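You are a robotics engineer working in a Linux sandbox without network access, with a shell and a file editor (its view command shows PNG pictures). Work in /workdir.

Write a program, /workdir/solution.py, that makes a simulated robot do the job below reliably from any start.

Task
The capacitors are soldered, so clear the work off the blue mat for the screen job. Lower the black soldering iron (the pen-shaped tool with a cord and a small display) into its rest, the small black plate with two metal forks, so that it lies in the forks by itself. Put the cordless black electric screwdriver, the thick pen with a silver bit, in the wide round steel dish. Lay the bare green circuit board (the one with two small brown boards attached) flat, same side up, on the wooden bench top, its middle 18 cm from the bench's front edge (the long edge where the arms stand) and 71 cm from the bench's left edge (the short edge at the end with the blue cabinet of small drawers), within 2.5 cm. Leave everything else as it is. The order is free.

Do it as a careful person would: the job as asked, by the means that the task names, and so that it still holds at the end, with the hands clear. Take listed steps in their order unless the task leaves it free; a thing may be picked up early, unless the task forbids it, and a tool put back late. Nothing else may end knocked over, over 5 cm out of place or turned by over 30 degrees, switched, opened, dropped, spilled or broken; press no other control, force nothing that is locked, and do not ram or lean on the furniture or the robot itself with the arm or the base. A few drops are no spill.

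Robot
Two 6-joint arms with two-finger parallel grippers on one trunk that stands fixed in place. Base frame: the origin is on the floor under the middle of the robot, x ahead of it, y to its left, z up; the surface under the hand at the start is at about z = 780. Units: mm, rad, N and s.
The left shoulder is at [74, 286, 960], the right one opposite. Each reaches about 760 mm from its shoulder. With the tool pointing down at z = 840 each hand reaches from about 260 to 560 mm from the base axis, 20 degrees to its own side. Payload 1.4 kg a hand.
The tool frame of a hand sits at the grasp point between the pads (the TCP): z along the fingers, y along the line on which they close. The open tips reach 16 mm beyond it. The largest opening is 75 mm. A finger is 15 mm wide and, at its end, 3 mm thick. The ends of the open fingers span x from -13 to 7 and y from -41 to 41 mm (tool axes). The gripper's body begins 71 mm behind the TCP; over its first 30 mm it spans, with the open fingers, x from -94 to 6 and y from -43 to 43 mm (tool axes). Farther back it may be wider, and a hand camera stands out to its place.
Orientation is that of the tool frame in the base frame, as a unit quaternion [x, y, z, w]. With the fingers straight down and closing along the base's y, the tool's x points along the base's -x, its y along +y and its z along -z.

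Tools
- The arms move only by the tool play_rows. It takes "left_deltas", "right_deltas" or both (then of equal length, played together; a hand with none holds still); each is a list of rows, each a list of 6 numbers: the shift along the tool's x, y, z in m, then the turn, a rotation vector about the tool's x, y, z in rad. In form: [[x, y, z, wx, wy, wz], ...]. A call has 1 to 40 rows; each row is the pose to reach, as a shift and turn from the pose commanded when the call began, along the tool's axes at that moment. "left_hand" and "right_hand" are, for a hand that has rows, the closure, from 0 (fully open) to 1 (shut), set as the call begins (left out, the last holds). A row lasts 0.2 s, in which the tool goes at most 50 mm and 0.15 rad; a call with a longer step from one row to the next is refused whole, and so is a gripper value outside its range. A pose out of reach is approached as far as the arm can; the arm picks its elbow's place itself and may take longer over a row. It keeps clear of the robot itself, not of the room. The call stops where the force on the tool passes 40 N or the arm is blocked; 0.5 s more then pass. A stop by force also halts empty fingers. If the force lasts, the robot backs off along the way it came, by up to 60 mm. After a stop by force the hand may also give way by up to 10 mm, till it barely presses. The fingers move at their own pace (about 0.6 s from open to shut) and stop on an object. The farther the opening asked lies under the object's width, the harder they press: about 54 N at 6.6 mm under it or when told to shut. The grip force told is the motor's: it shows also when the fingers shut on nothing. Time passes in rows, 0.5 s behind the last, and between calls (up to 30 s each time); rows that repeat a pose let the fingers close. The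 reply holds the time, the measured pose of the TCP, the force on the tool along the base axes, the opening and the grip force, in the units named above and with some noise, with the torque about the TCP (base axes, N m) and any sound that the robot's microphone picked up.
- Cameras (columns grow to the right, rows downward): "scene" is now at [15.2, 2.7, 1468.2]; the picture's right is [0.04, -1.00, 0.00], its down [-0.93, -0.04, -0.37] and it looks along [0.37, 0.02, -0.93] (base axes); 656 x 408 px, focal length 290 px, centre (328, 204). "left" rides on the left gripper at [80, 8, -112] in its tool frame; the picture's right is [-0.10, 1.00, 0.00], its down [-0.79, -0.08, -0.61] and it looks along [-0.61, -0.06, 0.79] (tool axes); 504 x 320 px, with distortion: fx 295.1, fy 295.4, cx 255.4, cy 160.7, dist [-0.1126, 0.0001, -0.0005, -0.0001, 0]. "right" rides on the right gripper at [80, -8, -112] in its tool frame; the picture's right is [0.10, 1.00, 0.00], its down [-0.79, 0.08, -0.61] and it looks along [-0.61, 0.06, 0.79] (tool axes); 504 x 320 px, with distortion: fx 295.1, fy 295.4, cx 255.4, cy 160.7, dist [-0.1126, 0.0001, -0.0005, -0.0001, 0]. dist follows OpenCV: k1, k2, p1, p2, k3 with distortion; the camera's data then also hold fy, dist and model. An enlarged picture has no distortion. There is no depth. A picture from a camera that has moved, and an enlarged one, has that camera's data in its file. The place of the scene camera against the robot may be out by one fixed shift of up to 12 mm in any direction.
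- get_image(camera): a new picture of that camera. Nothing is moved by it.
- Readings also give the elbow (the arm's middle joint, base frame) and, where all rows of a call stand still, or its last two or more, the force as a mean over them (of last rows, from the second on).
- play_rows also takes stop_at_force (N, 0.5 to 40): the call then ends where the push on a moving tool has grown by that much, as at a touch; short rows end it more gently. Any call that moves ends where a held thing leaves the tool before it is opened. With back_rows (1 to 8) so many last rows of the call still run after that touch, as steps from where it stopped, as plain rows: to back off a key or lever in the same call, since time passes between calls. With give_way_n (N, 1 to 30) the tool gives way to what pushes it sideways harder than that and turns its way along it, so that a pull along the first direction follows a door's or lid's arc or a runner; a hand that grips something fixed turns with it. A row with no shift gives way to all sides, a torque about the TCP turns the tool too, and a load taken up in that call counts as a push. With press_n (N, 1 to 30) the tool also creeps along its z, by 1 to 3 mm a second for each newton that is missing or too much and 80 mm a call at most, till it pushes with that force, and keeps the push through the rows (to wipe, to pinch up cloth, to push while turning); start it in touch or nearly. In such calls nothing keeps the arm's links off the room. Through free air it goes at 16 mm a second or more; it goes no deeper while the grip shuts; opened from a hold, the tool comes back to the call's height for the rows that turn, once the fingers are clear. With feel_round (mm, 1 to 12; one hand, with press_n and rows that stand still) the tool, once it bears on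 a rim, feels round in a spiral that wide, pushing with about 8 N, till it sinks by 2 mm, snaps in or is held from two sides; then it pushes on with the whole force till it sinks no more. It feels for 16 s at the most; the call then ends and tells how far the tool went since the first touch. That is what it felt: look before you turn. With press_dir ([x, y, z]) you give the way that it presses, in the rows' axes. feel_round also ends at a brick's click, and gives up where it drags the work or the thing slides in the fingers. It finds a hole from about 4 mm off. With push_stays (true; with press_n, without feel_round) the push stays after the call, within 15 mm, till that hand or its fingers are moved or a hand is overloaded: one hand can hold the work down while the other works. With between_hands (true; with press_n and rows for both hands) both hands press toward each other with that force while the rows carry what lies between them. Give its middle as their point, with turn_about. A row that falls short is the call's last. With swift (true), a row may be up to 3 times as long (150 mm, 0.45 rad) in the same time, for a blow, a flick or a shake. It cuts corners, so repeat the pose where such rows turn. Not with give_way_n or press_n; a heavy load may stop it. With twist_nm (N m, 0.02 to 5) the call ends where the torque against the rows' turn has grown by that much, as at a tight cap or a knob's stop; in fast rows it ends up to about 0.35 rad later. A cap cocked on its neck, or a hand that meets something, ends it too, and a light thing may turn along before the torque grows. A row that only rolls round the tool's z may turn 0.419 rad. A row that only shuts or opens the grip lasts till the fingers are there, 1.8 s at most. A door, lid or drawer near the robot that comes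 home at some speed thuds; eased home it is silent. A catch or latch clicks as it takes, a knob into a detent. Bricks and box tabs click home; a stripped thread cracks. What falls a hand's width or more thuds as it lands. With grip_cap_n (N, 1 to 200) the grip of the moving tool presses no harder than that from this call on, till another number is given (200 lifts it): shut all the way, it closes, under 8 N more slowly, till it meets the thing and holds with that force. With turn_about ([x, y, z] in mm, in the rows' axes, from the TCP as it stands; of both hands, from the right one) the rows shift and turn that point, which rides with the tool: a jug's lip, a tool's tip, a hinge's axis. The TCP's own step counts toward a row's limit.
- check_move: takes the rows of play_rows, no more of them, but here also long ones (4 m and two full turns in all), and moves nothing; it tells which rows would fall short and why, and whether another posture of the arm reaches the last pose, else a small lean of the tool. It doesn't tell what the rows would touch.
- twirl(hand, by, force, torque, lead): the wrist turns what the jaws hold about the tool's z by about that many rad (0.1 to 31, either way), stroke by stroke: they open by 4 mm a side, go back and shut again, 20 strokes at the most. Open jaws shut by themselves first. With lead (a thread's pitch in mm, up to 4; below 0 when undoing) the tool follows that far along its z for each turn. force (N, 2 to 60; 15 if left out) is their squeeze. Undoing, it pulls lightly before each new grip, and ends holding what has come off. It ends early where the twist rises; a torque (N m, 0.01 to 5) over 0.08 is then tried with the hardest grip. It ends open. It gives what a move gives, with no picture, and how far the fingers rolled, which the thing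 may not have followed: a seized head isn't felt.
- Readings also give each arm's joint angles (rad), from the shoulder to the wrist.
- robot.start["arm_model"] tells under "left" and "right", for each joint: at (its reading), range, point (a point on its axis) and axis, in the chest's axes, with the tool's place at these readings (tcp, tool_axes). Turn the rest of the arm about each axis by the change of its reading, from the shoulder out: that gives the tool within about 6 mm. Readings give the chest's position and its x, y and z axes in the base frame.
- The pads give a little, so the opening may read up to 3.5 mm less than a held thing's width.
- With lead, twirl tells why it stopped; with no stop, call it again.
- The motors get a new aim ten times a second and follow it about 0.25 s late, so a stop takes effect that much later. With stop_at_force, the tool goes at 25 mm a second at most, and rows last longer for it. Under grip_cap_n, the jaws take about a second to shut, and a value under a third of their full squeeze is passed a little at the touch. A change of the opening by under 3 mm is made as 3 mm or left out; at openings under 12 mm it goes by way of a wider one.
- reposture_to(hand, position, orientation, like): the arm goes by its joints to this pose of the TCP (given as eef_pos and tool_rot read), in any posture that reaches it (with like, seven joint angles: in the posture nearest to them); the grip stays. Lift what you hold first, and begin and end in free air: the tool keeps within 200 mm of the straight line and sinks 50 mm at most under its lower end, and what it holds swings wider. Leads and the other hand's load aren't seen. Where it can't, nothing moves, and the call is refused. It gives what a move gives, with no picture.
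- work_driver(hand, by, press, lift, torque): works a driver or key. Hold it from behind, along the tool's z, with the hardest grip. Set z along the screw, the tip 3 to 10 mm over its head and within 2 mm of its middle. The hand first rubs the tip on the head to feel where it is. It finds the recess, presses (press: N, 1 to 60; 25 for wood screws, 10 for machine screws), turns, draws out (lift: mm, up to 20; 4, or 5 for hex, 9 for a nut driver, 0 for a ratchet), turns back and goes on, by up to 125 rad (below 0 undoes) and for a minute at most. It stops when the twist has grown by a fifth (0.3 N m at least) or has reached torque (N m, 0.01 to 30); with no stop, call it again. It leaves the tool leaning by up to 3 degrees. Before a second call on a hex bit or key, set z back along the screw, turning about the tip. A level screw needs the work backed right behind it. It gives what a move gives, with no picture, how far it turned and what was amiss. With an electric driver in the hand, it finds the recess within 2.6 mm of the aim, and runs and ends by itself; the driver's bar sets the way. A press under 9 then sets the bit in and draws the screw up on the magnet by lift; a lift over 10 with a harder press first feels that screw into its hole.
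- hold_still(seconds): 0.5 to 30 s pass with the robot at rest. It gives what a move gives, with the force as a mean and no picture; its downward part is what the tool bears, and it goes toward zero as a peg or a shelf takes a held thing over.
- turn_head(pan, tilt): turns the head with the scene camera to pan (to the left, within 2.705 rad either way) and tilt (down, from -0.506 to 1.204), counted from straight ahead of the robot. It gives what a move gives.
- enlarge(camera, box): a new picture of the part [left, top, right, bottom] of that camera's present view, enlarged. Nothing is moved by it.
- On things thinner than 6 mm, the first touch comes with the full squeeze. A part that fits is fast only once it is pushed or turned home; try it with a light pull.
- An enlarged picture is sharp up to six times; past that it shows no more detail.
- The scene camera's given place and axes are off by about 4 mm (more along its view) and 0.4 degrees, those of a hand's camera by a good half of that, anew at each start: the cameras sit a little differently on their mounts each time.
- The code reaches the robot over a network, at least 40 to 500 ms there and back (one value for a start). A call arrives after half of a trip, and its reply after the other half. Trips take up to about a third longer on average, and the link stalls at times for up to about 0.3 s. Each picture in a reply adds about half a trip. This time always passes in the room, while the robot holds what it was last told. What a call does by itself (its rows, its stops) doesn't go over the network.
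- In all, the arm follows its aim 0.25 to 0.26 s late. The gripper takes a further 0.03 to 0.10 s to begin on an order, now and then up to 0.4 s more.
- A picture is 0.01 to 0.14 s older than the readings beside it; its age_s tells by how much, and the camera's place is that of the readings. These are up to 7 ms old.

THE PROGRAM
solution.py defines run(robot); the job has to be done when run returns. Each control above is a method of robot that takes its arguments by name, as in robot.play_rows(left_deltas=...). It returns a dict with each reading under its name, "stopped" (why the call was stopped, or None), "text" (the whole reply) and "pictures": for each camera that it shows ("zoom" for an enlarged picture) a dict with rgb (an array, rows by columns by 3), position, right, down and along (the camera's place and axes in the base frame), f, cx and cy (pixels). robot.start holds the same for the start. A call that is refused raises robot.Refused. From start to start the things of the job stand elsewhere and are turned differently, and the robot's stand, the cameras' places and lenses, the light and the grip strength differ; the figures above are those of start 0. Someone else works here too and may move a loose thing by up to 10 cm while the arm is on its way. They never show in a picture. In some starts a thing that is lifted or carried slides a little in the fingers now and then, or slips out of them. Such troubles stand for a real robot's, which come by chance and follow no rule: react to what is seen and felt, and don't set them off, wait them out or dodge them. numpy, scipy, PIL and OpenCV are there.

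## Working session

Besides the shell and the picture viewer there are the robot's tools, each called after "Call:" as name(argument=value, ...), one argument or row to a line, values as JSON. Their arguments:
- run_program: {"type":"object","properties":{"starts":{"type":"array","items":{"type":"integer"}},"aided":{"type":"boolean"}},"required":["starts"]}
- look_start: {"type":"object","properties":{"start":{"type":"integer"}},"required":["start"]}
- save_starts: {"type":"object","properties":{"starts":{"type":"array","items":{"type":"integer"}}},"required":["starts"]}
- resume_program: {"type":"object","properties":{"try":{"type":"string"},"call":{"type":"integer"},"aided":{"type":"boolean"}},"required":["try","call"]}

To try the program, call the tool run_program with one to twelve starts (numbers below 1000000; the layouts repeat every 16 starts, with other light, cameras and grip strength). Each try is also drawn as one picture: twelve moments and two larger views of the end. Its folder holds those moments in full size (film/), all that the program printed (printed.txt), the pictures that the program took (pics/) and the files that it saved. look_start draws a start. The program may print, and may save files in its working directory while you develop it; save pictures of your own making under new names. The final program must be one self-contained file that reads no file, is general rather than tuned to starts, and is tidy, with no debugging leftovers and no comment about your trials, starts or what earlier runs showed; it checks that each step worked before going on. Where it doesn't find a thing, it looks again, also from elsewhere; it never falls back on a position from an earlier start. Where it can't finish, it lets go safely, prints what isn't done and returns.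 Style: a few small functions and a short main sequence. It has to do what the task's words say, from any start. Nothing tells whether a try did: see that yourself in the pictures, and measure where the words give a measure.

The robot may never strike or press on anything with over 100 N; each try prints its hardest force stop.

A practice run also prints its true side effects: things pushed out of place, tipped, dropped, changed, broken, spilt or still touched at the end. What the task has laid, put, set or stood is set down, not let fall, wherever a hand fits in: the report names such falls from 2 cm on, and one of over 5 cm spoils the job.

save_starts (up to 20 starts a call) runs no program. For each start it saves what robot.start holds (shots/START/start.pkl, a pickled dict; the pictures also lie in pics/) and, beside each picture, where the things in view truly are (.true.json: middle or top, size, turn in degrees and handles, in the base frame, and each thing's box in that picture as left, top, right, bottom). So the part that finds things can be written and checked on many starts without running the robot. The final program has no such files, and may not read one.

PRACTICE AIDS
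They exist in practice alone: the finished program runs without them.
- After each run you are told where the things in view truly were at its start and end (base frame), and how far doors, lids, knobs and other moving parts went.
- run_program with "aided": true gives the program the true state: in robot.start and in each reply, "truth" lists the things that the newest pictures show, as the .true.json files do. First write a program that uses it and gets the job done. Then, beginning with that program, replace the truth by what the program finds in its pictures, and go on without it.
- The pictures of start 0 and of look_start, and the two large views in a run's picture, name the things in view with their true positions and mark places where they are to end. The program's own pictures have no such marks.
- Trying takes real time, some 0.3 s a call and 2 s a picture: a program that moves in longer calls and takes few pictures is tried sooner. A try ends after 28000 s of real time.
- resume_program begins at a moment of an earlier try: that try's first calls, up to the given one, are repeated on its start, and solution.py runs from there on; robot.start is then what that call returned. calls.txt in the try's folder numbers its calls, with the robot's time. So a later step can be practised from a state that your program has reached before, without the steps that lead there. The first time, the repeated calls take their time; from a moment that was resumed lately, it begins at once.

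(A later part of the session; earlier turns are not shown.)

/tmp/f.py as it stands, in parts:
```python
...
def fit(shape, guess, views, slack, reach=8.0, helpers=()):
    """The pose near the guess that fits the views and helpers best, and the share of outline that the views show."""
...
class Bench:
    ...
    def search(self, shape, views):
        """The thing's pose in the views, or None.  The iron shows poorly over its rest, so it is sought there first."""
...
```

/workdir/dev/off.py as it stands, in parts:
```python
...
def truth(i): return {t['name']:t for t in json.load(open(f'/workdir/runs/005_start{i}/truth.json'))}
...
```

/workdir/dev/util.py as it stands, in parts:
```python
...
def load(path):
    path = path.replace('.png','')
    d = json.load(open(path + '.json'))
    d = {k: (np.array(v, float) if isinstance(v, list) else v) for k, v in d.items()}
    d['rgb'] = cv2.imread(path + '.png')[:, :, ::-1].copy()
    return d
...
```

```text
truly, at the start (base frame, mm): soldering iron middle [519.0, 0.0, 797.0], turned -89.0 degrees; soldering iron cradle top [410.0, -120.0, 806.0], turned -90.0 degrees; electric screwdriver middle [552.0, -24.0, 790.0], turned -135.0 degrees; steel parts dish middle [265.0, 4.0, 801.0], turned 65.0 degrees; green circuit board middle [560.0, 137.0, 789.0], turned -55.0 degrees; workbench front strip top [305.0, 100.0, 780.0], turned -90.0 degrees; soldering iron rest middle [410.0, -120.0, 802.0], turned -90.0 degrees; brown power board middle [491.0, 165.0, 792.0], turned to -0.0 degrees (shut -12.0, open 35.0); four-wire ribbon middle [508.0, 171.0, 788.0], turned to 0.0 degrees (shut -35.0, open 5.0); brown headphone board middle [520.0, 202.0, 786.0], turned to 0.0 degrees (shut -30.0, open 30.0); wire nippers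 middle [582.0, -55.0, 786.0], turned -90.0 degrees; tester key middle [495.0, 366.0, 807.0], slid to -0.0 (shut 0.0, open 2.0); volume wheel middle [591.0, 158.0, 790.0], turned to -0.0 degrees (shut 0.0, open 240.0); nippers handle middle [598.0, -91.0, 788.0], turned to -0.0 degrees (shut 0.0, open 21.0); narrow sorting mat middle [610.0, -176.0, 782.0], turned -90.0 degrees; tester spring contact middle [476.0, 415.0, 790.0], slid to -0.0 (shut 0.0, open 2.0)
truly, at the end (base frame, mm): soldering iron middle [412.0, -92.0, 812.0], turned -90.0 degrees; soldering iron cradle top [410.0, -120.0, 806.0], turned -90.0 degrees; electric screwdriver middle [283.0, 32.0, 822.0], turned -120.0 degrees; steel parts dish middle [265.0, 4.0, 801.0], turned 65.0 degrees; green circuit board middle [365.0, 241.0, 787.0], turned -55.0 degrees; workbench front strip top [305.0, 100.0, 780.0], turned -90.0 degrees; old 10 F capacitor c9 middle [274.0, 293.0, 789.0], turned -49.0 degrees; old 100 F capacitor c10 middle [303.0, 300.0, 785.0], turned -83.0 degrees; old 100 F capacitor c11 middle [306.0, 293.0, 785.0], turned -82.0 degrees; old 100 F capacitor c8 middle [290.0, 275.0, 792.0], turned -49.0 degrees; brown headphone board middle [328.0, 306.0, 784.0], turned to 8.2 degrees (shut -30.0, open 30.0); brown power board middle [297.0, 268.0, 790.0], turned to 0.0 degrees (shut -12.0, open 35.0); old 33 F capacitor c7 middle [300.0, 263.0, 790.0], turned -49.0 degrees; four-wire ribbon middle [316.0, 275.0, 786.0], turned to -3.9 degrees (shut -35.0, open 5.0); solder wire dispenser middle [476.0, 544.0, 788.0], turned -87.0 degrees; old 10 F capacitor c4 middle [336.0, 220.0, 786.0], turned -55.0 degrees
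truly, parts that move: brown power board turns from -12 (shut) to 35 (open) degrees: -0 at the start, -0 to -0 on the way, 0 at the end; four-wire ribbon turns from -35 (shut) to 5 (open) degrees: 0 at the start, -3.9 to 0 on the way, -3.9 at the end; brown headphone board turns from -30 (shut) to 30 (open) degrees: 0 at the start, 0 to 8.3 on the way, 8.2 at the end; tester key slides from 0 (shut) to 2 (open) mm: -0 at the start, -0 to -0 on the way, -0 at the end; volume wheel turns from 0 (shut) to 240 (open) degrees: -0 at the start, -0 to -0 on the way, 0 at the end; nippers handle turns from 0 (shut) to 21 (open) degrees: -0 at the start, -0 to -0 on the way, -0 at the end; tester spring contact slides from 0 (shut) to 2 (open) mm: -0 at the start, -0 to -0 on the way, -0 at the end; handheld battery drawer slides from 0 (shut) to 58 (open) mm: 0.1 at the start, 0.1 to 0.1 on the way, 0.1 at the end

start 76: the program ran to its end; ended at 258 s after 166 calls; force stops 0; side effects: none; picture: runs/027_start76/film.png
truly, at the start (base frame, mm): soldering iron middle [519.0, -50.0, 797.0], turned -89.0 degrees; soldering iron cradle top [410.0, -170.0, 806.0], turned -90.0 degrees; electric screwdriver middle [552.0, -74.0, 790.0], turned -135.0 degrees; steel parts dish middle [253.0, -68.0, 801.0], turned 151.0 degrees; green circuit board middle [560.0, 87.0, 789.0], turned -55.0 degrees; workbench front strip top [305.0, 50.0, 780.0], turned -90.0 degrees; soldering iron rest middle [410.0, -170.0, 802.0], turned -90.0 degrees; brown power board middle [491.0, 115.0, 792.0], turned to -0.0 degrees (shut -12.0, open 35.0); four-wire ribbon middle [508.0, 121.0, 788.0], turned to 0.0 degrees (shut -35.0, open 5.0); brown headphone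 board middle [520.0, 152.0, 786.0], turned to 0.0 degrees (shut -30.0, open 30.0); wire nippers middle [582.0, -105.0, 786.0], turned -90.0 degrees; nippers handle middle [598.0, -141.0, 788.0], turned to -0.0 degrees (shut 0.0, open 21.0); tester key middle [495.0, 316.0, 807.0], slid to -0.0 (shut 0.0, open 2.0); narrow sorting mat middle [610.0, -226.0, 782.0], turned -90.0 degrees; volume wheel middle [591.0, 108.0, 790.0], turned to -0.0 degrees (shut 0.0, open 240.0); tester spring contact middle [476.0, 365.0, 790.0], slid to -0.0 (shut 0.0, open 2.0)
truly, at the end (base frame, mm): soldering iron middle [411.0, -144.0, 812.0], turned -90.0 degrees; soldering iron cradle top [410.0, -170.0, 806.0], turned -90.0 degrees; electric screwdriver middle [270.0, -40.0, 821.0], turned -120.0 degrees; steel parts dish middle [253.0, -68.0, 801.0], turned 151.0 degrees; green circuit board middle [361.0, 191.0, 787.0], turned -55.0 degrees; workbench front strip top [305.0, 50.0, 780.0], turned -90.0 degrees; old 10 F capacitor c9 middle [270.0, 245.0, 789.0], turned -50.0 degrees; old 100 F capacitor c10 middle [303.0, 251.0, 785.0], turned -87.0 degrees; old 100 F capacitor c11 middle [306.0, 244.0, 785.0], turned -85.0 degrees; old 100 F capacitor c8 middle [286.0, 226.0, 792.0], turned -50.0 degrees; brown headphone board middle [328.0, 256.0, 784.0], turned to 10.9 degrees (shut -30.0, open 30.0); brown power board middle [292.0, 219.0, 790.0], turned to -0.2 degrees (shut -12.0, open 35.0); old 33 F capacitor c7 middle [296.0, 214.0, 790.0], turned -50.0 degrees; four-wire ribbon middle [313.0, 226.0, 786.0], turned to -8.8 degrees (shut -35.0, open 5.0); solder wire dispenser middle [476.0, 494.0, 788.0], turned -87.0 degrees; case screw middle [486.0, -360.0, 782.0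], turned 180.0 degrees
truly, parts that move: brown power board turns from -12 (shut) to 35 (open) degrees: -0 at the start, -0.2 to -0 on the way, -0.2 at the end; four-wire ribbon turns from -35 (shut) to 5 (open) degrees: 0 at the start, -8.8 to 0 on the way, -8.8 at the end; brown headphone board turns from -30 (shut) to 30 (open) degrees: 0 at the start, 0 to 10.9 on the way, 10.9 at the end; nippers handle turns from 0 (shut) to 21 (open) degrees: -0 at the start, -0 to -0 on the way, -0 at the end; tester key slides from 0 (shut) to 2 (open) mm: -0 at the start, -0 to -0 on the way, -0 at the end; volume wheel turns from 0 (shut) to 240 (open) degrees: -0 at the start, -0 to -0 on the way, 0 at the end; tester spring contact slides from 0 (shut) to 2 (open) mm: -0 at the start, -0 to -0 on the way, -0 at the end; handheld battery drawer slides from 0 (shut) to 58 (open) mm: 0.1 at the start, 0.1 to 0.1 on the way, 0.1 at the end

start 78: the program ran to its end; ended at 250 s after 166 calls; force stops 0; side effects: none; picture: runs/027_start78/film.png
truly, at the start (base frame, mm): soldering iron middle [519.0, -50.0, 797.0], turned -89.0 degrees; soldering iron cradle top [410.0, -170.0, 806.0], turned -90.0 degrees; electric screwdriver middle [552.0, -74.0, 790.0], turned -135.0 degrees; steel parts dish middle [263.0, 2.0, 801.0], turned 89.0 degrees; green circuit board middle [560.0, 87.0, 789.0], turned -55.0 degrees; workbench front strip top [305.0, 50.0, 780.0], turned -90.0 degrees; soldering iron rest middle [410.0, -170.0, 802.0], turned -90.0 degrees; brown power board middle [491.0, 115.0, 792.0], turned to -0.0 degrees (shut -12.0, open 35.0); four-wire ribbon middle [508.0, 121.0, 788.0], turned to 0.0 degrees (shut -35.0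, open 5.0); wire nippers middle [582.0, -105.0, 786.0], turned -90.0 degrees; brown headphone board middle [520.0, 152.0, 786.0], turned to 0.0 degrees (shut -30.0, open 30.0); nippers handle middle [598.0, -141.0, 788.0], turned to -0.0 degrees (shut 0.0, open 21.0); narrow sorting mat middle [610.0, -226.0, 782.0], turned -90.0 degrees; tester key middle [495.0, 316.0, 807.0], slid to -0.0 (shut 0.0, open 2.0); volume wheel middle [591.0, 108.0, 790.0], turned to -0.0 degrees (shut 0.0, open 240.0); tester spring contact middle [476.0, 365.0, 790.0], slid to -0.0 (shut 0.0, open 2.0)
truly, at the end (base frame, mm): soldering iron middle [411.0, -144.0, 812.0], turned -90.0 degrees; soldering iron cradle top [410.0, -170.0, 806.0], turned -90.0 degrees; electric screwdriver middle [282.0, 21.0, 821.0], turned -135.0 degrees; steel parts dish middle [263.0, 2.0, 801.0], turned 89.0 degrees; green circuit board middle [365.0, 195.0, 787.0], turned -55.0 degrees; workbench front strip top [305.0, 50.0, 780.0], turned -90.0 degrees; old 10 F capacitor c9 middle [273.0, 248.0, 789.0], turned -49.0 degrees; old 100 F capacitor c10 middle [305.0, 253.0, 785.0], turned -84.0 degrees; old 100 F capacitor c11 middle [309.0, 246.0, 785.0], turned -83.0 degrees; brown headphone board middle [329.0, 261.0, 784.0], turned to 14.8 degrees (shut -30.0, open 30.0); old 100 F capacitor c8 middle [290.0, 229.0, 792.0], turned -49.0 degrees; brown power board middle [296.0, 223.0, 790.0], turned to 0.0 degrees (shut -12.0, open 35.0); old 33 F capacitor c7 middle [300.0, 218.0, 790.0], turned -49.0 degrees; four-wire ribbon middle [316.0, 230.0, 786.0], turned to -6.8 degrees (shut -35.0, open 5.0); solder wire dispenser middle [476.0, 494.0, 788.0], turned -87.0 degrees; iron temperature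 key middle [412.0, -219.0, 817.0], slid to -0.0 (shut 0.0, open 1.0)
truly, parts that move: brown power board turns from -12 (shut) to 35 (open) degrees: -0 at the start, -0 to -0 on the way, 0 at the end; four-wire ribbon turns from -35 (shut) to 5 (open) degrees: 0 at the start, -6.8 to 0 on the way, -6.8 at the end; brown headphone board turns from -30 (shut) to 30 (open) degrees: 0 at the start, -0.6 to 14.8 on the way, 14.8 at the end; nippers handle turns from 0 (shut) to 21 (open) degrees: -0 at the start, -0 to -0 on the way, -0 at the end; tester key slides from 0 (shut) to 2 (open) mm: -0 at the start, -0 to -0 on the way, -0 at the end; volume wheel turns from 0 (shut) to 240 (open) degrees: -0 at the start, -0 to -0 on the way, 0 at the end; tester spring contact slides from 0 (shut) to 2 (open) mm: -0 at the start, -0 to -0 on the way, -0 at the end; handheld battery drawer slides from 0 (shut) to 58 (open) mm: 0.1 at the start, 0.1 to 0.1 on the way, 0.1 at the end

start 86: the program ran to its end; ended at 315 s after 205 calls; force stops 0; side effects: none; picture: runs/027_start86/film.png
truly, at the start (base frame, mm): soldering iron middle [569.0, -100.0, 797.0], turned -89.0 degrees; soldering iron cradle top [460.0, -220.0, 806.0], turned -90.0 degrees; electric screwdriver middle [602.0, -124.0, 790.0], turned -135.0 degrees; steel parts dish middle [305.0, -57.0, 801.0], turned -98.0 degrees; green circuit board middle [610.0, 37.0, 789.0], turned -55.0 degrees; workbench front strip top [355.0, 0.0, 780.0], turned -90.0 degrees; soldering iron rest middle [460.0, -220.0, 802.0], turned -90.0 degrees; brown power board middle [541.0, 65.0, 792.0], turned to -0.0 degrees (shut -12.0, open 35.0); four-wire ribbon middle [558.0, 71.0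, 788.0], turned to 0.0 degrees (shut -35.0, open 5.0); brown headphone board middle [570.0, 102.0, 786.0], turned to 0.0 degrees (shut -30.0, open 30.0); wire nippers middle [632.0, -155.0, 786.0], turned -90.0 degrees; tester key middle [545.0, 266.0, 807.0], slid to -0.0 (shut 0.0, open 2.0); nippers handle middle [648.0, -191.0, 788.0], turned to -0.0 degrees (shut 0.0, open 21.0); narrow sorting mat middle [660.0, -276.0, 782.0], turned -90.0 degrees; handheld battery drawer middle [590.0, -482.0, 788.0], slid to 0.1 (shut 0.0, open 58.0); volume wheel middle [641.0, 58.0, 790.0], turned to -0.0 degrees (shut 0.0, open 240.0)
truly, at the end (base frame, mm): soldering iron middle [461.0, -194.0, 812.0], turned -90.0 degrees; soldering iron cradle top [460.0, -220.0, 806.0], turned -90.0 degrees; electric screwdriver middle [324.0, -37.0, 821.0], turned -135.0 degrees; steel parts dish middle [305.0, -57.0, 801.0], turned -98.0 degrees; green circuit board middle [399.0, 140.0, 787.0], turned -56.0 degrees; workbench front strip top [355.0, 0.0, 780.0], turned -90.0 degrees; old 10 F capacitor c9 middle [309.0, 195.0, 789.0], turned -51.0 degrees; old 100 F capacitor c10 middle [337.0, 200.0, 785.0], turned -73.0 degrees; old 100 F capacitor c11 middle [340.0, 193.0, 785.0], turned -71.0 degrees; brown headphone board middle [362.0, 207.0, 784.0], turned to 7.3 degrees (shut -30.0, open 30.0); old 100 F capacitor c8 middle [325.0, 176.0, 792.0], turned -51.0 degrees; brown power board middle [331.0, 170.0, 790.0], turned to -0.8 degrees (shut -12.0, open 35.0); old 33 F capacitor c7 middle [335.0, 164.0, 790.0], turned -51.0 degrees; four-wire ribbon middle [350.0, 176.0, 786.0], turned to -2.7 degrees (shut -35.0, open 5.0); solder wire dispenser middle [526.0, 444.0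, 788.0], turned -87.0 degrees
truly, parts that move: brown power board turns from -12 (shut) to 35 (open) degrees: -0 at the start, -0.8 to -0 on the way, -0.8 at the end; four-wire ribbon turns from -35 (shut) to 5 (open) degrees: 0 at the start, -3.3 to 0 on the way, -2.7 at the end; brown headphone board turns from -30 (shut) to 30 (open) degrees: 0 at the start, 0 to 11.5 on the way, 7.3 at the end; tester key slides from 0 (shut) to 2 (open) mm: -0 at the start, -0 to -0 on the way, -0 at the end; nippers handle turns from 0 (shut) to 21 (open) degrees: -0 at the start, -0 to -0 on the way, -0 at the end; handheld battery drawer slides from 0 (shut) to 58 (open) mm: 0.1 at the start, 0.1 to 0.1 on the way, 0.1 at the end; volume wheel turns from 0 (shut) to 240 (open) degrees: -0 at the start, -0 to -0 on the way, 0 at the end; desoldering gun switch turns from -12 (shut) to 12 (open) degrees: -12 at the start, -12 to -12 on the way, -12 at the end

start 80: the program ran to its end; ended at 309 s after 161 calls; force stops 0; side effects: none; picture: runs/027_start80/film.png
truly, at the start (base frame, mm): soldering iron middle [519.0, -99.0, 797.0], turned -89.0 degrees; soldering iron cradle top [410.0, -220.0, 806.0], turned -90.0 degrees; electric screwdriver middle [552.0, -124.0, 790.0], turned -135.0 degrees; steel parts dish middle [344.0, -48.0, 801.0], turned 120.0 degrees; green circuit board middle [560.0, 37.0, 789.0], turned -55.0 degrees; workbench front strip top [305.0, 0.0, 780.0], turned -90.0 degrees; soldering iron rest middle [410.0, -220.0, 802.0], turned -90.0 degrees; brown power board middle [491.0, 65.0, 792.0], turned to -0.0 degrees (shut -12.0, open 35.0); four-wire ribbon middle [508.0, 71.0, 788.0], turned to 0.0 degrees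 (shut -35.0, open 5.0); brown headphone board middle [520.0, 102.0, 786.0], turned to 0.0 degrees (shut -30.0, open 30.0); wire nippers middle [582.0, -155.0, 786.0], turned -90.0 degrees; tester key middle [495.0, 266.0, 807.0], slid to -0.0 (shut 0.0, open 2.0); nippers handle middle [598.0, -191.0, 788.0], turned to -0.0 degrees (shut 0.0, open 21.0); volume wheel middle [591.0, 58.0, 790.0], turned to -0.0 degrees (shut 0.0, open 240.0); tester spring contact middle [476.0, 315.0, 790.0], slid to -0.0 (shut 0.0, open 2.0); narrow sorting mat middle [610.0, -276.0, 782.0], turned -90.0 degrees
truly, at the end (base frame, mm): soldering iron middle [410.0, -202.0, 812.0], turned -90.0 degrees; soldering iron cradle top [410.0, -220.0, 806.0], turned -90.0 degrees; electric screwdriver middle [363.0, -29.0, 820.0], turned -135.0 degrees; steel parts dish middle [344.0, -48.0, 801.0], turned 121.0 degrees; green circuit board middle [365.0, 142.0, 787.0], turned -55.0 degrees; workbench front strip top [305.0, 0.0, 780.0], turned -90.0 degrees; iron temperature key middle [410.0, -277.0, 817.0], slid to -0.0 (shut 0.0, open 1.0); solder wire dispenser middle [476.0, 444.0, 788.0], turned -87.0 degrees; tweezers leg middle [463.0, 642.0, 783.0], turned to -0.0 degrees (shut 0.0, open 4.0); case screw middle [487.0, -410.0, 782.0], turned -180.0 degrees; tweezers middle [468.0, 631.0, 783.0], turned -86.0 degrees; brown headphone board middle [330.0, 207.0, 784.0], turned to 1.5 degrees (shut -30.0, open 30.0); brown power board middle [296.0, 170.0, 790.0], turned to 0.0 degrees (shut -12.0, open 35.0); four-wire ribbon middle [316.0, 177.0, 786.0], turned to -5.7 degrees (shut -35.0, open 5.0); soldering iron rest middle [410.0, -220.0, 802.0], turned -90.0 degrees;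 handheld battery drawer middle [540.0, -482.0, 788.0], slid to 0.1 (shut 0.0, open 58.0)
truly, parts that move: brown power board turns from -12 (shut) to 35 (open) degrees: -0 at the start, -0 to -0 on the way, 0 at the end; four-wire ribbon turns from -35 (shut) to 5 (open) degrees: 0 at the start, -5.7 to 0 on the way, -5.7 at the end; brown headphone board turns from -30 (shut) to 30 (open) degrees: 0 at the start, 0 to 1.5 on the way, 1.5 at the end; tester key slides from 0 (shut) to 2 (open) mm: -0 at the start, -0 to -0 on the way, -0 at the end; nippers handle turns from 0 (shut) to 21 (open) degrees: -0 at the start, -0 to -0 on the way, -0 at the end; volume wheel turns from 0 (shut) to 240 (open) degrees: -0 at the start, -0 to -0 on the way, 0 at the end; tester spring contact slides from 0 (shut) to 2 (open) mm: -0 at the start, -0 to -0 on the way, -0 at the end; handheld battery drawer slides from 0 (shut) to 58 (open) mm: 0.1 at the start, 0.1 to 0.1 on the way, 0.1 at the end

start 85: the program ran to its end; ended at 286 s after 157 calls; force stops 0; side effects: none; picture: runs/027_start85/film.png
truly, at the start (base frame, mm): soldering iron middle [519.0, 1.0, 797.0], turned -89.0 degrees; soldering iron cradle top [410.0, -120.0, 806.0], turned -90.0 degrees; electric screwdriver middle [552.0, -24.0, 790.0], turned -135.0 degrees; steel parts dish middle [314.0, 65.0, 801.0], turned 174.0 degrees; green circuit board middle [560.0, 137.0, 789.0], turned -55.0 degrees; workbench front strip top [305.0, 100.0, 780.0], turned -90.0 degrees; soldering iron rest middle [410.0, -120.0, 802.0], turned -90.0 degrees; brown power board middle [491.0, 165.0, 792.0], turned to -0.0 degrees (shut -12.0, open 35.0); four-wire ribbon middle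 [508.0, 171.0, 788.0], turned to 0.0 degrees (shut -35.0, open 5.0); brown headphone board middle [520.0, 202.0, 786.0], turned to 0.0 degrees (shut -30.0, open 30.0); tester key middle [495.0, 366.0, 807.0], slid to -0.0 (shut 0.0, open 2.0); volume wheel middle [591.0, 158.0, 790.0], turned to -0.0 degrees (shut 0.0, open 240.0); wire nippers middle [582.0, -55.0, 786.0], turned -90.0 degrees; tester spring contact middle [476.0, 415.0, 790.0], slid to -0.0 (shut 0.0, open 2.0); large silicone mat middle [622.0, 105.0, 783.0], turned -90.0 degrees; parts tester middle [514.0, 390.0, 793.0], turned -90.0 degrees
truly, at the end (base frame, mm): soldering iron middle [412.0, -94.0, 812.0], turned -90.0 degrees; soldering iron cradle top [410.0, -120.0, 806.0], turned -90.0 degrees; electric screwdriver middle [335.0, 88.0, 821.0], turned -135.0 degrees; steel parts dish middle [314.0, 65.0, 801.0], turned 174.0 degrees; green circuit board middle [360.0, 242.0, 787.0], turned -55.0 degrees; workbench front strip top [305.0, 100.0, 780.0], turned -90.0 degrees; old 10 F capacitor c9 middle [269.0, 294.0, 789.0], turned -49.0 degrees; old 100 F capacitor c10 middle [297.0, 303.0, 785.0], turned -75.0 degrees; old 100 F capacitor c11 middle [299.0, 295.0, 785.0], turned -76.0 degrees; old 100 F capacitor c8 middle [285.0, 276.0, 792.0], turned -49.0 degrees; brown headphone board middle [322.0, 307.0, 784.0], turned to -1.1 degrees (shut -30.0, open 30.0); brown power board middle [292.0, 269.0, 790.0], turned to -0.0 degrees (shut -12.0, open 35.0); old 33 F capacitor c7 middle [295.0, 264.0, 790.0], turned -49.0 degrees; four-wire ribbon middle [310.0, 276.0, 786.0], turned to -1.4 degrees (shut -35.0, open 5.0); solder wire dispenser middle [476.0, 544.0, 788.0], turned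 -87.0 degrees; old 10 F capacitor c4 middle [331.0, 221.0, 786.0], turned -55.0 degrees
truly, parts that move: brown power board turns from -12 (shut) to 35 (open) degrees: -0 at the start, -0 to -0 on the way, -0 at the end; four-wire ribbon turns from -35 (shut) to 5 (open) degrees: 0 at the start, -1.4 to 0 on the way, -1.4 at the end; brown headphone board turns from -30 (shut) to 30 (open) degrees: 0 at the start, -1.2 to 0 on the way, -1.1 at the end; tester key slides from 0 (shut) to 2 (open) mm: -0 at the start, -0 to -0 on the way, -0 at the end; volume wheel turns from 0 (shut) to 240 (open) degrees: -0 at the start, -0 to -0 on the way, 0 at the end; tester spring contact slides from 0 (shut) to 2 (open) mm: -0 at the start, -0 to -0 on the way, -0 at the end; handheld battery drawer slides from 0 (shut) to 58 (open) mm: 0.1 at the start, 0.1 to 0.1 on the way, 0.1 at the end; desoldering gun switch turns from -12 (shut) to 12 (open) degrees: -12 at the start, -12 to -12 on the way, -12 at the end
```

```bash
cd /workdir; python3 dev/sum.py runs/027_* | cut -c1-170; grep -oh "'\(screwdriver\|iron\) [a-z ]*': [-0-9.]*" runs/027_*/log.txt | sort | uniq -c
```

```text
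027_start66 
  [lay] 17 L0.36/0/25/0>-55 fit.87 0/25/0 fit.90 dn0.6 hand[-0,1,-1,-0,0,0].91 put0.10 
  [lower] 64 R0.36/180/31/0>-90 fit.67 180/31/0 fit.95 dn-0.1 hand[0,-0,-1,0,-1,-0].72 holder.58 put1.04 
  [put] x x 112 R0.36/180/19/0>-119 fit.62 x x 120 R0.36/180/19/0>-120 fit.68 dn1.7 hand[0,0,-0,0,-1,-0].32 holder.75 put4.08 roll0/12.78 roll0/12.78
027_start67 
  [lay] 17 L0.36/0/22/0>-55 fit.84 0/22/0 fit.93 dn1.0 hand[-0,1,-1,-0,0,0].95 put0.04 
  [lower] 64 R0.36/180/25/0>-89 fit.90 180/25/0 fit.93 dn-2.7 hand[-0,0,1,0,-1,-0].68 holder.89 put-0.44 
  [put] 111 R0.36/180/19/0>-134 fit.58 180/19/0 fit.61 dn2.9 hand[-0,0,0,0,0,-0].85 holder.00 put-2.42 roll0/12.11 roll0/12.11
027_start68 
  [lay] 17 L0.36/0/22/0>-55 fit.90 0/19/0 fit.92 dn-1.3 hand[-0,1,-1,-0,0,-0].98 put-0.75 
  [lower] 64 R0.36/180/25/0>-90 fit.84 180/31/0 fit.92 dn0.7 hand[0,-0,-1,0,-0,-0].78 holder.89 put-1.09 
  [put] x x 114 R0.36/180/19/0>-120 fit.64 x x 122 R0.36/180/19/0>-120 fit.60 dn1.1 hand[0,-0,0,0,-1,-0].51 holder.67 put1.88 roll0/13.87 roll0/13.87
027_start71 nomatch-0.03 
  [lay] 17 L0.36/0/13/0>-55 fit.87 0/13/0 fit.95 dn1.1 hand[-0,-0,0,0,-0,-0].98 put-0.75 
  [lower] 65 R0.36/180/34/0>-90 fit.64 180/40/0 fit.87 dn-1.2 hand[0,-0,1,-0,1,0].80 holder.62 put0.75 
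  [put] x x 114 R0.36/180/25/0>-120 fit.56 x x 122 R0.36/180/25/0>-120 fit.55 dn0.8 hand[0,0,-0,0,-1,-0].65 holder.80 put2.50 roll0/11.47 roll0/11.47
027_start72 
  [lay] 17 L0.36/0/16/0>-55 fit.90 0/13/0 fit.96 dn0.7 hand[-0,0,-0,-0,0,-0].98 put-0.43 
  [lower] 63 R0.36/180/34/0>-89 fit.67 180/34/0 fit.94 dn-1.6 hand[-0,0,0,-0,1,-0].49 holder.59 put-1.71 
  [put] x x x x 117 R0.36/180/22/0>-104 fit.57 x x x x 127 R0.36/180/22/0>-104 fit.54 dn0.0 hand[-0,0,0,0,-0,-0].89 holder.79 put0.32 roll0/11.20 roll0/11.20
027_start73 
  [lay] 17 L0.36/0/22/0>-55 fit.93 0/22/0 fit.96 dn-0.3 hand[-0,1,-1,-0,0,-0].98 put-0.14 
  [lower] 64 R0.36/180/25/0>-89 fit.65 180/25/0 fit.91 dn1.0 hand[-0,0,0,0,-1,-0].71 holder.89 put-0.92 
  [put] 111 R0.36/180/16/0>-134 fit.58 180/16/0 fit.55 dn3.5 hand[-0,-0,1,0,-0,-0].94 holder.00 put-1.05 roll0/10.83 roll0/10.83
027_start75 
  [lay] 17 L0.36/0/16/0>-54 fit.93 0/19/0 fit.96 dn0.9 hand[-0,1,-1,-0,0,-0].95 put0.15 
  [lower] 64 R0.36/180/37/0>-89 fit.63 180/37/0 fit.91 dn0.2 hand[-0,-0,1,-0,0,-0].37 holder.66 put-1.35 
  [put] x x 113 R0.36/180/25/0>-119 fit.57 x x 121 R0.36/180/22/0>-119 fit.69 dn2.5 hand[-0,-0,1,0,-0,-0].43 holder.87 put-0.56 roll0/9.62 roll0/9.62
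027_start76 
  [lay] 17 L0.36/0/22/0>-54 fit.84 0/22/0 fit.92 dn-1.1 hand[-0,0,-2,0,0,0].98 put-0.17 
  [lower] 65 R0.36/180/28/0>-89 fit.68 180/28/0 fit.93 dn0.8 hand[0,-0,-1,0,0,0].82 holder.87 put-1.08 
  [put] x x 116 R0.36/180/19/0>-119 fit.63 x x 124 R0.36/180/19/0>-119 fit.68 dn1.2 hand[-0,-0,1,0,-1,-0].46 holder.70 put-0.35 roll0/12.32 roll0/12.32
027_start78 
  [lay] 17 L0.36/0/25/0>-55 fit.87 0/25/0 fit.90 dn-1.4 hand[-0,1,-1,-0,0,0].98 put-0.13 
  [lower] 67 R0.36/180/25/0>-90 fit.65 180/25/0 fit.90 dn0.6 hand[0,-0,-0,0,-0,-0].91 holder.81 put-2.06 
  [put] 115 R0.36/180/16/0>-134 fit.64 180/16/0 fit.55 dn1.8 hand[-0,0,0,0,-0,-0].85 holder.99 put-1.20 roll0/10.46 roll0/10.46
027_start80 nomatch0.05 
  [lay] 17 R0.36/0/34/0>-55 fit.83 0/31/0 fit.86 dn1.1 hand[-0,1,1,-0,0,0].89 put0.31 
  [lower] 66 R0.36/180/25/0>-89 nomatch0.33 nomatch0.32 fit.63 180/25/0 fit.86 dn-0.2 hand[0,-0,-0,0,-0,-0].32 holder.89 put-1.28 
  [put] 114 R0.36/180/10/0>-134 fit.57 180/10/0 fit.61 dn3.5 hand[-0,-0,1,-0,1,-0].87 holder.00 put-2.65 roll0/12.00 roll0/12.00
027_start85 nomatch0.20 
  [lay] 17 L0.36/0/16/0>-54 fit.93 0/16/0 fit.90 dn-0.0 hand[-0,1,-1,-0,0,-0].98 put-0.85 
  [lower] 65 R0.36/180/37/0>-89 fit.64 180/37/0 fit.91 dn0.2 hand[0,-0,0,0,-1,-0].51 holder.83 put0.39 
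  [put] 112 R0.36/180/22/0>-134 fit.56 180/22/0 fit.61 dn1.1 hand[-0,-0,0,0,0,-0].89 holder.96 put0.14 roll0/8.67 roll0/8.67
027_start86 nomatch0.04 
  [lay] 18 R0.16/0/37/0>-54 fit.83 0/40/0 nomatch0.22 nomatch0.21 fit.85 dn-0.2 hand[-0,0,0,1,-0,0].84 put0.69 
  [lay] 66 L0.36/0/10/0>-55 fit.96 0/10/0 fit.96 dn-0.0 hand[-0,0,-0,0,0,-0].95 put0.14 
  [lower] 112 R0.36/180/25/-8>-89 fit.82 180/37/0 fit.90 dn-1.5 hand[0,-0,-2,0,-0,-0].62 holder.66 put-3.03 
  [put] 157 R0.36/180/22/0>-134 fit.54 180/22/0 fit.58 dn4.3 hand[-0,0,1,-0,1,-0].98 holder.00 put-4.79 roll0/10.46 roll0/10.46
     12 'iron heat key': -0.0
     12 'iron temperature key': -0.0
      1 'screwdriver bit': -11051.1
      1 'screwdriver bit': -21027.9
     12 'screwdriver bit': 0.0
     13 'screwdriver loosen key': -0.0
      1 'screwdriver loosen key': 0.3
      1 'screwdriver loosen key': 0.4
     12 'screwdriver tighten key': -0.0
```

```bash
cd /workdir; for f in $(grep -l "loosen key': 0.[1-9]" runs/027_*/log.txt); do echo $f; sed -n '/JOB put the screw/,$p' $f | grep -v "match\|check\|find \|seated" | cut -c1-230 | head -48; done
```

```text
runs/027_start78/log.txt
113 JOB put the screwdriver in the dish
115 choose right 0.36 180 16 0 [292.9  23.4 821.2] -134.90
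116     step [ 350. -320. 1000.] miss [ 0.4  0.3 -1.3  0.1 -0.2  0.2] gap 28.00 
117     step [ 519.7 -115.   877.6] miss [ 0.1 -0.2 -0.2  0.1 -0.2 -0. ] gap 28.00 
118   grip 26 -> 24.80
119   locate right [-0.4  2.6  0.6  0.   0.2 -0.1]
119 refit [561.8 -74.2 787.9] -135.05 0.19 0.64
121 choose right 0.36 180 16 0 [293.   23.4 821.2] -135.05
122     step [ 532.7 -104.3  849.4] miss [-1.2 -2.3  1.  -0.3 -0.  -0. ] gap 24.80 
123     step [538.8 -98.  834.2] miss [-1.9 -1.1  1.2 -0.  -0.  -0.2] gap 24.80 
124     step [542.7 -94.  824.4] miss [-1.5 -1.4  1.  -0.  -0.  -0.2] gap 24.80 
125   locate right [ 0.9  0.2 -0.8  0.1  0.8  0. ]
125 refit [561.5 -73.9 787.9] -135.20 0.19 0.55
126     step [543.6 -92.2 819.7] miss [-0.8  0.4  0.3  0.1 -0.   0.2] gap 24.80 
127     step [543.9 -90.9 815.2] miss [ 0.8 -0.7 -0.5  0.3 -0.2 -0. ] gap 24.80 
128     step [545.1 -89.9 809.9] miss [ 1.7 -0.3  3.7 -0.  -0.4 -0.1] gap 24.80 
129     step [545.5 -89.6 808.2] miss [ 0.2 -1.3 -0.6 -0.  -0.1  0.1] gap 24.80 
130     step [546.6 -88.6 803.1] miss [ 2.5  0.1  2.1  0.  -0.3 -0.1] gap 24.80 
131     step [547.4 -88.  799.7] miss [ 1.3 -0.6  2.1  0.  -0.2 -0.1] gap 24.80 
132     step [547.7 -87.8 798.5] miss [ 1.8 -0.4  2.7  0.1 -0.3  0.2] gap 24.80 
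133     step [547.7 -87.8 798.5] miss [ 1.8 -0.3  2.6  0.1 -0.4  0. ] gap 24.80 
134     step [547.7 -87.8 798.5] miss [ 1.4 -0.1  2.6 -0.1 -0.3  0. ] gap 24.80 
135     step [547.7 -87.8 798.5] miss [ 1.8 -0.7  2.5 -0.1 -0.3  0. ] gap 24.80 
136     step [547.7 -87.8 798.5] miss [ 1.6 -0.2  2.1  0.1 -0.3 -0.2] gap 24.80 
136 down 1.76
138     step [549.6 -87.3 801.2] miss [ 4.2  0.4  5.8  0.2 -0.8 -0.1] gap 24.80 
139   grip 0 -> 14.80
140     step [548.4 -86.6 823.5] miss [-1.6 -1.3 -3.9 -0.3  0.7 -0.1] gap 14.80 
141     step [537.3 -85.1 868.3] miss [-0.9 -1.7 -3.  -0.2  0.7 -0.1] gap 14.80 
142     step [282.1  12.5 868.5] miss [-0.3 -2.4 -0.1 -0.4  0.3  0.1] gap 14.80 
143   TRUTH {'electric screwdriver': ([281.0, 19.0, 849.0], -135.0, 2), 'screwdriver loosen key': 0.4, 'screwdriver bit': -11051.1}
143   locate right [-1.1 -0.4 -3.4  0.  -0.6  0.1]
143 in hand [-0.2  0.   0.5  0.  -0.4 -0. ] 0.85
143 holder [ 0.3  0.2  0.   0.  -0.  -4. ] 0.99
144     step [279.1   9.5 855.5] miss [-1.9 -2.9 -0.1 -0.2  0.4 -0.1] gap 14.80 
145     step [277.5   7.  850.4] miss [-2.1 -3.3 -1.6 -0.7  0.4  0.2] gap 14.80 
146     step [277.8   7.5 844.3] miss [-1.4 -2.3 -0.9 -0.5  0.4 -0. ] gap 14.80 
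147     step [278.1   8.  838.6] miss [-0.5 -1.8  0.3 -0.3  0.3 -0.1] gap 14.80 
148     step [278.4   8.4 834.1] miss [-0.7 -0.5  0.8 -0.3  0.3 -0. ] gap 14.80 
149     step [278.6   8.8 830. ] miss [-0.4 -0.6  3.  -0.1 -0.  -0.1] gap 14.80 
150     step [278.7   8.9 828.1] miss [-0.5 -0.6  4.6 -0.   0.1  0.1] gap 14.80 
151     step [278.7   9.  827.8] miss [-0.  -0.6  4.4  0.   0.  -0. ] gap 14.80 
151 put down: height -1.20
152   TRUTH {'electric screwdriver': ([281.0, 21.0, 820.0], -135.0, 12), 'screwdriver loosen key': 0.3, 'screwdriver bit': -21027.9}
153     step [279.    8.9 832.7] miss [-0.2  0.3  0.8  0.1 -0.1  0.2] gap 14.80 
154   grip 26 -> 25.60
155     step [276.3   6.6 839.4] miss [ 0.5  0.9  2.7  0.4 -0.4 -0.1] gap 25.60 
156     step [269.7  -0.1 854.8] miss [ 0.5  1.9  3.4  0.6 -0.4  0.2] gap 25.60 
```

```bash
cd /workdir; awk -F'[(,]' '$2>=129 && $2<=141' runs/027_start78/raw.txt | python3 -c "
import sys,numpy as np
np.set_printoptions(precision=1,suppress=True)
for l in sys.stdin:
    t=eval(l); print(t[0],np.array(t[2])*[1000,1000,1000,57,57,57],t[3],t[6],t[7],t[8])
"; grep "find steel\|find screwd" runs/027_start78/log.txt; ls runs/027_start78/show*; python3 - <<'E'
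import cv2,numpy as np,glob
fs=sorted(glob.glob('runs/027_start78/show*'))[-6:-2]
ims=[cv2.imread(f) for f in fs]
cv2.imwrite('v/a.png',np.vstack([np.hstack(ims[:2]),np.hstack(ims[2:])]))
E
```

```text
129 [ 5.4  1.2  4.8 -0.7  0.6  0. ] [537.0, -82.5, 808.5] [-2.2, -1.4, 0.5] 24.8 0.0
130 [-3.3  0.1  3.9  0.3 -0.4  0. ] [540.4, -80.1, 806.1] [-9.7, -4.2, 0.0] 24.8 0.1
131 [ 1.6 -0.1  5.4 -0.   0.1 -0.2] [540.0, -80.2, 802.7] [-6.4, -2.0, 0.3] 24.8 0.2
132 [ 3.7  2.   2.1 -0.3  0.7  0. ] [540.8, -79.8, 802.2] [3.3, 1.3, 3.5] 24.8 0.1
133 [1.5 1.2 1.7 0.1 0.2 0.2] [540.8, -79.7, 802.1] [6.5, 1.6, 4.5] 24.8 0.0
134 [-2.7  0.6 -1.2 -0.1 -0.2 -0.1] [540.4, -79.4, 802.0] [-4.3, -3.7, 2.4] 24.8 0.1
135 [ 3.4 -3.3  1.6 -0.1  0.2  0.6] [540.8, -80.1, 801.9] [0.6, -0.2, 3.2] 24.8 0.1
136 [ 1.3  2.4  2.2 -0.3  0.2  0. ] [540.6, -79.6, 801.6] [-2.7, -1.8, 2.9] 24.8 0.1
138 [-12.2  -5.5 -14.6   1.1  -1.8  -0.3] [545.0, -78.5, 808.1] [9.1, 4.5, 0.9] 24.8 0.0
139 [0. 0. 0. 0. 0. 0.] [544.1, -78.8, 806.6] [-1.7, -1.4, 1.2] 14.8 32.9
140 [ -8.5   3.1 -26.3   0.5  -0.9   0.1] [537.9, -79.6, 820.6] [7.0, 2.2, -0.8] 14.8 32.9
141 [-10.3   8.8 -46.4   0.1  -0.5  -0. ] [526.8, -78.8, 866.2] [8.2, 3.1, -2.1] 14.8 33.0
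 15 find steel dish [271.4   1.9 780. ] -0.91 1.00
 65 find steel dish [271.5   1.9 780. ] 2.09 1.00
113 find steel dish [271.5   1.9 780. ] 1.13 1.00
113 find screwdriver [560.3 -74.3 789.5] -134.90 0.98
166 find steel dish [271.6   1.9 780. ] -0.25 0.96
runs/027_start78/show_00_c021.jpg
runs/027_start78/show_01_c027.jpg
runs/027_start78/show_02_c037.jpg
runs/027_start78/show_03_c043.jpg
runs/027_start78/show_04_c051.jpg
runs/027_start78/show_05_c057.jpg
runs/027_start78/show_06_c071.jpg
runs/027_start78/show_07_c077.jpg
runs/027_start78/show_08_c084.jpg
runs/027_start78/show_09_c090.jpg
runs/027_start78/show_10_c090.jpg
runs/027_start78/show_11_c099.jpg
runs/027_start78/show_12_c105.jpg
runs/027_start78/show_13_c119.jpg
runs/027_start78/show_14_c125.jpg
runs/027_start78/show_15_c137.jpg
runs/027_start78/show_16_c143.jpg
runs/027_start78/show_17_c143.jpg
runs/027_start78/show_18_c152.jpg
runs/027_start78/show_19_c158.jpg
```

View /workdir/v/a.png

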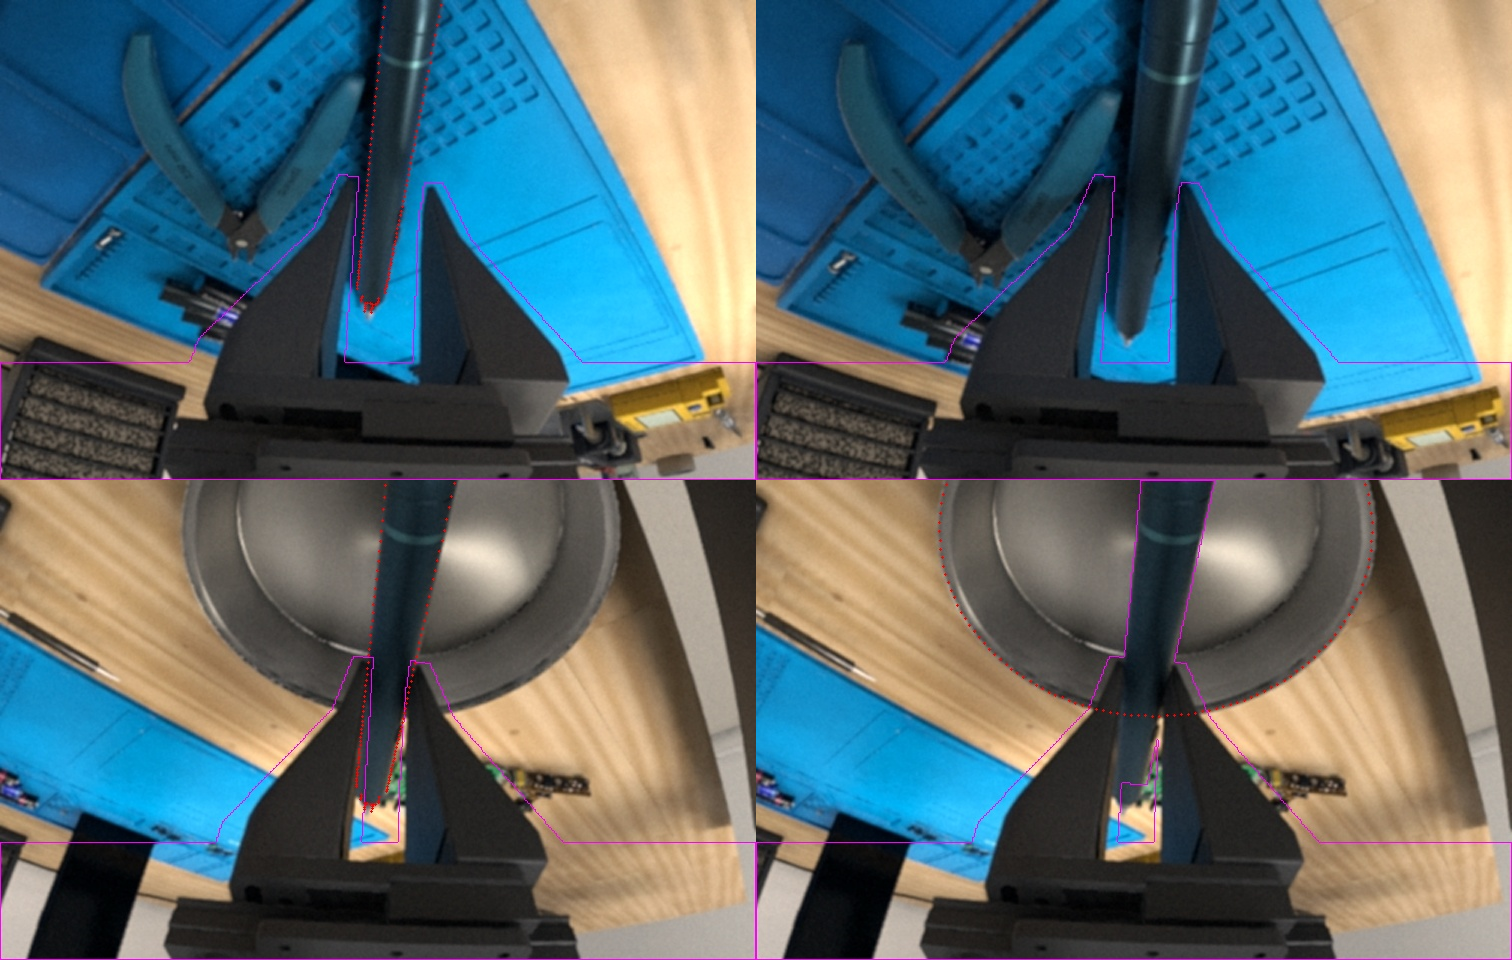

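```bash
cd /workdir; grep -n "SCREWDRIVER, \[" src_v5/4_job.py src_v6/4_job.py; cat > dev/t45.py <<'E'
import glob,re,sys,numpy as np
np.set_printoptions(precision=1,suppress=True,linewidth=200)
from scipy.spatial.transform import Rotation as R
for f in sorted(sum([glob.glob(a+'/log.txt') for a in sys.argv[1:]],[])):
    L=open(f).read().split('\n'); job=None
    raw={t[0]:t for t in map(eval,open(f[:-7]+'raw.txt'))}
    for i,l in enumerate(L):
        if ' JOB ' in l: job=l.split('JOB ')[1][:3]
        if ' refit ' in l: fit=l
        if ' choose ' in l: ch=l.split()[4:7]
        if re.match(r'\s*\d+ down',l) and job=='put':
            n=int(l.split()[0]); vec=lambda s:np.array(re.search(r'miss \[(.*?)\]',s).group(1).split(),float)[:3]
            last=[x for x in L[:i] if ' step ' in x][-1]
            if n+3 not in raw or n+2 not in raw: continue
            yaw=np.radians(float(fit.split(']')[1].split()[0])); ax=np.array([[np.cos(yaw),np.sin(yaw),0],[-np.sin(yaw),np.cos(yaw),0],[0,0,1]])
            a,b,c=(np.array(raw[k][3]) for k in (n,n+2,n+3))
            k=0
            while ' step ' in L[i-1-k] and L[i-1-k].split('miss')[0][4:]==last.split('miss')[0][4:]: k+=1
            print(f[5:-8].ljust(14),ch,'z',fit.split(']')[0].split()[-1],'dn',l.split()[2],'reps',k,'miss',ax@vec(last),'relax',ax@(b-a),'close',ax@(c-b),'total',ax@(vec(last)+c-a),'F',raw[n][6])
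E
python3 dev/t45.py runs/026_* runs/027_*
```

```text
src_v5/4_job.py:318:                SCREWDRIVER, [(x, 0, -6.5) for x in (10, 5, 25)], 16, 28, screwdriver_goals, DISH),
src_v5/4_job.py:320:                SCREWDRIVER, [(x, 0, -9) for x in (12, 20)], 16, 32)]
src_v6/4_job.py:324:                SCREWDRIVER, [(x, 0, -6.5) for x in (10, 5, 25)], 16, 28, screwdriver_goals, DISH),
src_v6/4_job.py:326:                SCREWDRIVER, [(x, 0, -9) for x in (12, 20)], 16, 32)]
026_start54    ['180', '22', '0'] z 787.5 dn 2.55 reps 4 miss [ 1.1 -0.2  2.3] relax [-0.1 -0.1  1.7] close [-0.9  0.3  0.4] total [0.1 0.1 4.4] F [-2.7, -1.1, 5.0]
026_start64    ['180', '10', '0'] z 787.7 dn 2.53 reps 4 miss [0.8 0.8 2.4] relax [-0.8  1.8  4.1] close [-1.3 -0.2  0.3] total [-1.3  2.4  6.8] F [-8.0, -2.5, 4.3]
026_start65    ['180', '19', '0'] z 788.6 dn 1.18 reps 1 miss [-1.7  0.7  1.8] relax [0.1 0.2 0.4] close [ 0.6 -0.4  0.4] total [-1.   0.6  2.6] F [-6.3, -3.0, 0.0]
026_start69    ['180', '22', '0'] z 788.4 dn 1.57 reps 5 miss [-1.6 -0.1  2. ] relax [-0.2  1.5  1.5] close [-0.6  0.   1.5] total [-2.3  1.4  5. ] F [-4.1, -4.0, 1.1]
026_start70    ['180', '22', '0'] z 787.6 dn 2.49 reps 5 miss [-0.4  1.3  3.1] relax [0.8 0.8 1.4] close [-0.3  0.1  0.2] total [0.1 2.3 4.7] F [-1.2, 0.3, 1.6]
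026_start74    ['180', '19', '0'] z 788.3 dn 1.50 reps 6 miss [-0.5  0.8  1.6] relax [ 0.9 -0.1  0.6] close [-0.7  0.1  0. ] total [-0.3  0.8  2.2] F [3.4, 0.9, 2.8]
026_start77    ['180', '13', '0'] z 787.4 dn 2.32 reps 4 miss [-0.3  0.1  2.5] relax [0.4 0.  0.9] close [-1.   0.4  0.1] total [-0.8  0.6  3.5] F [1.5, -0.8, 2.7]
026_start79    ['180', '16', '0'] z 788.3 dn 1.84 reps 4 miss [-4.   2.8  2.8] relax [0.9 0.5 0.3] close [ 0.1 -1.3 -0.4] total [-2.9  2.   2.7] F [-3.5, -0.6, 1.7]
027_start66    ['180', '19', '0'] z 788.4 dn 1.69 reps 6 miss [-0.4  1.   1.9] relax [-0.1 -0.1  0.5] close [-0.3  0.1  0.1] total [-0.8  1.1  2.5] F [4.4, 0.8, 4.1]
027_start67    ['180', '19', '0'] z 788.2 dn 2.93 reps 4 miss [0.5 0.8 2.9] relax [0.1 1.  1.4] close [-0.9 -0.1  1.4] total [-0.3  1.7  5.7] F [3.0, -0.1, 4.6]
027_start68    ['180', '19', '0'] z 788.9 dn 1.13 reps 1 miss [0.5 0.6 1. ] relax [-0.2  1.3  3. ] close [-0.1 -0.5  0.3] total [0.3 1.4 4.3] F [-0.9, -1.7, 1.6]
027_start71    ['180', '25', '0'] z 790. dn 0.76 reps 1 miss [ 0.6  0.9 -1.4] relax [0.5 1.5 0.3] close [-0.1 -0.2  0.1] total [ 1.1  2.2 -1. ] F [-6.3, -2.8, 1.2]
027_start72    ['180', '22', '0'] z 789.3 dn 0.03 reps 1 miss [-1.1  0.6  0.5] relax [0.2 0.1 0.5] close [ 0.3 -0.8  0.4] total [-0.6 -0.2  1.4] F [1.0, -0.4, 1.5]
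027_start73    ['180', '16', '0'] z 788.5 dn 3.51 reps 4 miss [-0.8  1.1  3.9] relax [-1.2  1.3  3.2] close [ 0.2 -0.8 -0.6] total [-1.8  1.6  6.5] F [1.6, 0.5, 1.8]
027_start75    ['180', '22', '0'] z 788.8 dn 2.48 reps 5 miss [0.4 0.8 2.5] relax [-2.5  2.6 -0.1] close [-0.  -0.3  0. ] total [-2.1  3.1  2.4] F [-2.7, -2.1, 0.3]
027_start76    ['180', '19', '0'] z 788.7 dn 1.16 reps 4 miss [-1.3  1.   1.5] relax [-0.4  0.6  0.4] close [-0.1  0.4  0.4] total [-1.8  2.1  2.3] F [1.6, 0.0, 2.0]
027_start78    ['180', '16', '0'] z 787.9 dn 1.76 reps 5 miss [-1.   1.3  2.1] relax [-3.9  2.3  6.5] close [ 0.9 -0.4 -1.5] total [-4.   3.2  7.1] F [-2.7, -1.8, 2.9]
027_start80    ['180', '10', '0'] z 787.2 dn 3.52 reps 2 miss [ 1.  -0.   3.4] relax [ 0.8 -0.9  1.3] close [-0.8  0.9  1.2] total [ 1.  -0.   5.9] F [5.5, 2.2, 4.6]
027_start85    ['180', '22', '0'] z 788.6 dn 1.09 reps 1 miss [-0.7  1.   1.3] relax [-1.   1.4  3.6] close [-0.2 -0.1  0.1] total [-1.9  2.3  5. ] F [4.9, 1.6, 3.7]
027_start86    ['180', '22', '0'] z 786.7 dn 4.26 reps 2 miss [ 1.7 -0.1  3.9] relax [-0.2  0.4  3.6] close [-1.3  1.   0.3] total [0.2 1.2 7.8] F [3.3, 0.0, 4.8]
```

```bash
cd /workdir; grep -rl "loosen" runs/005_* shots start0 2>/dev/null | head -3; python3 - <<'E'
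import json,glob
n=0
def walk(o):
    if isinstance(o,dict):
        if 'name' in o and isinstance(o['name'],str) and o['name'].startswith(('screwdriver','electric')): yield o
        for v in o.values(): yield from walk(v)
    elif isinstance(o,list):
        for v in o: yield from walk(v)
seen=set()
for f in glob.glob('runs/005_start0/truth.json')+glob.glob('shots/0/pics/*.true.json'):
    for x in walk(json.load(open(f))):
        s=str({k:v for k,v in x.items() if k!='box'})
        if s not in seen: seen.add(s); print(f,s)
E
```

```text
runs/005_start0/truth.json {'name': 'electric screwdriver', 'centre': [552.0, -124.0, 790.0], 'size': [180.0, 16.0, 16.0], 'yaw': -135.0, 'tilt': 0, 'foot_top_z': [782.0, 798.0]}
```

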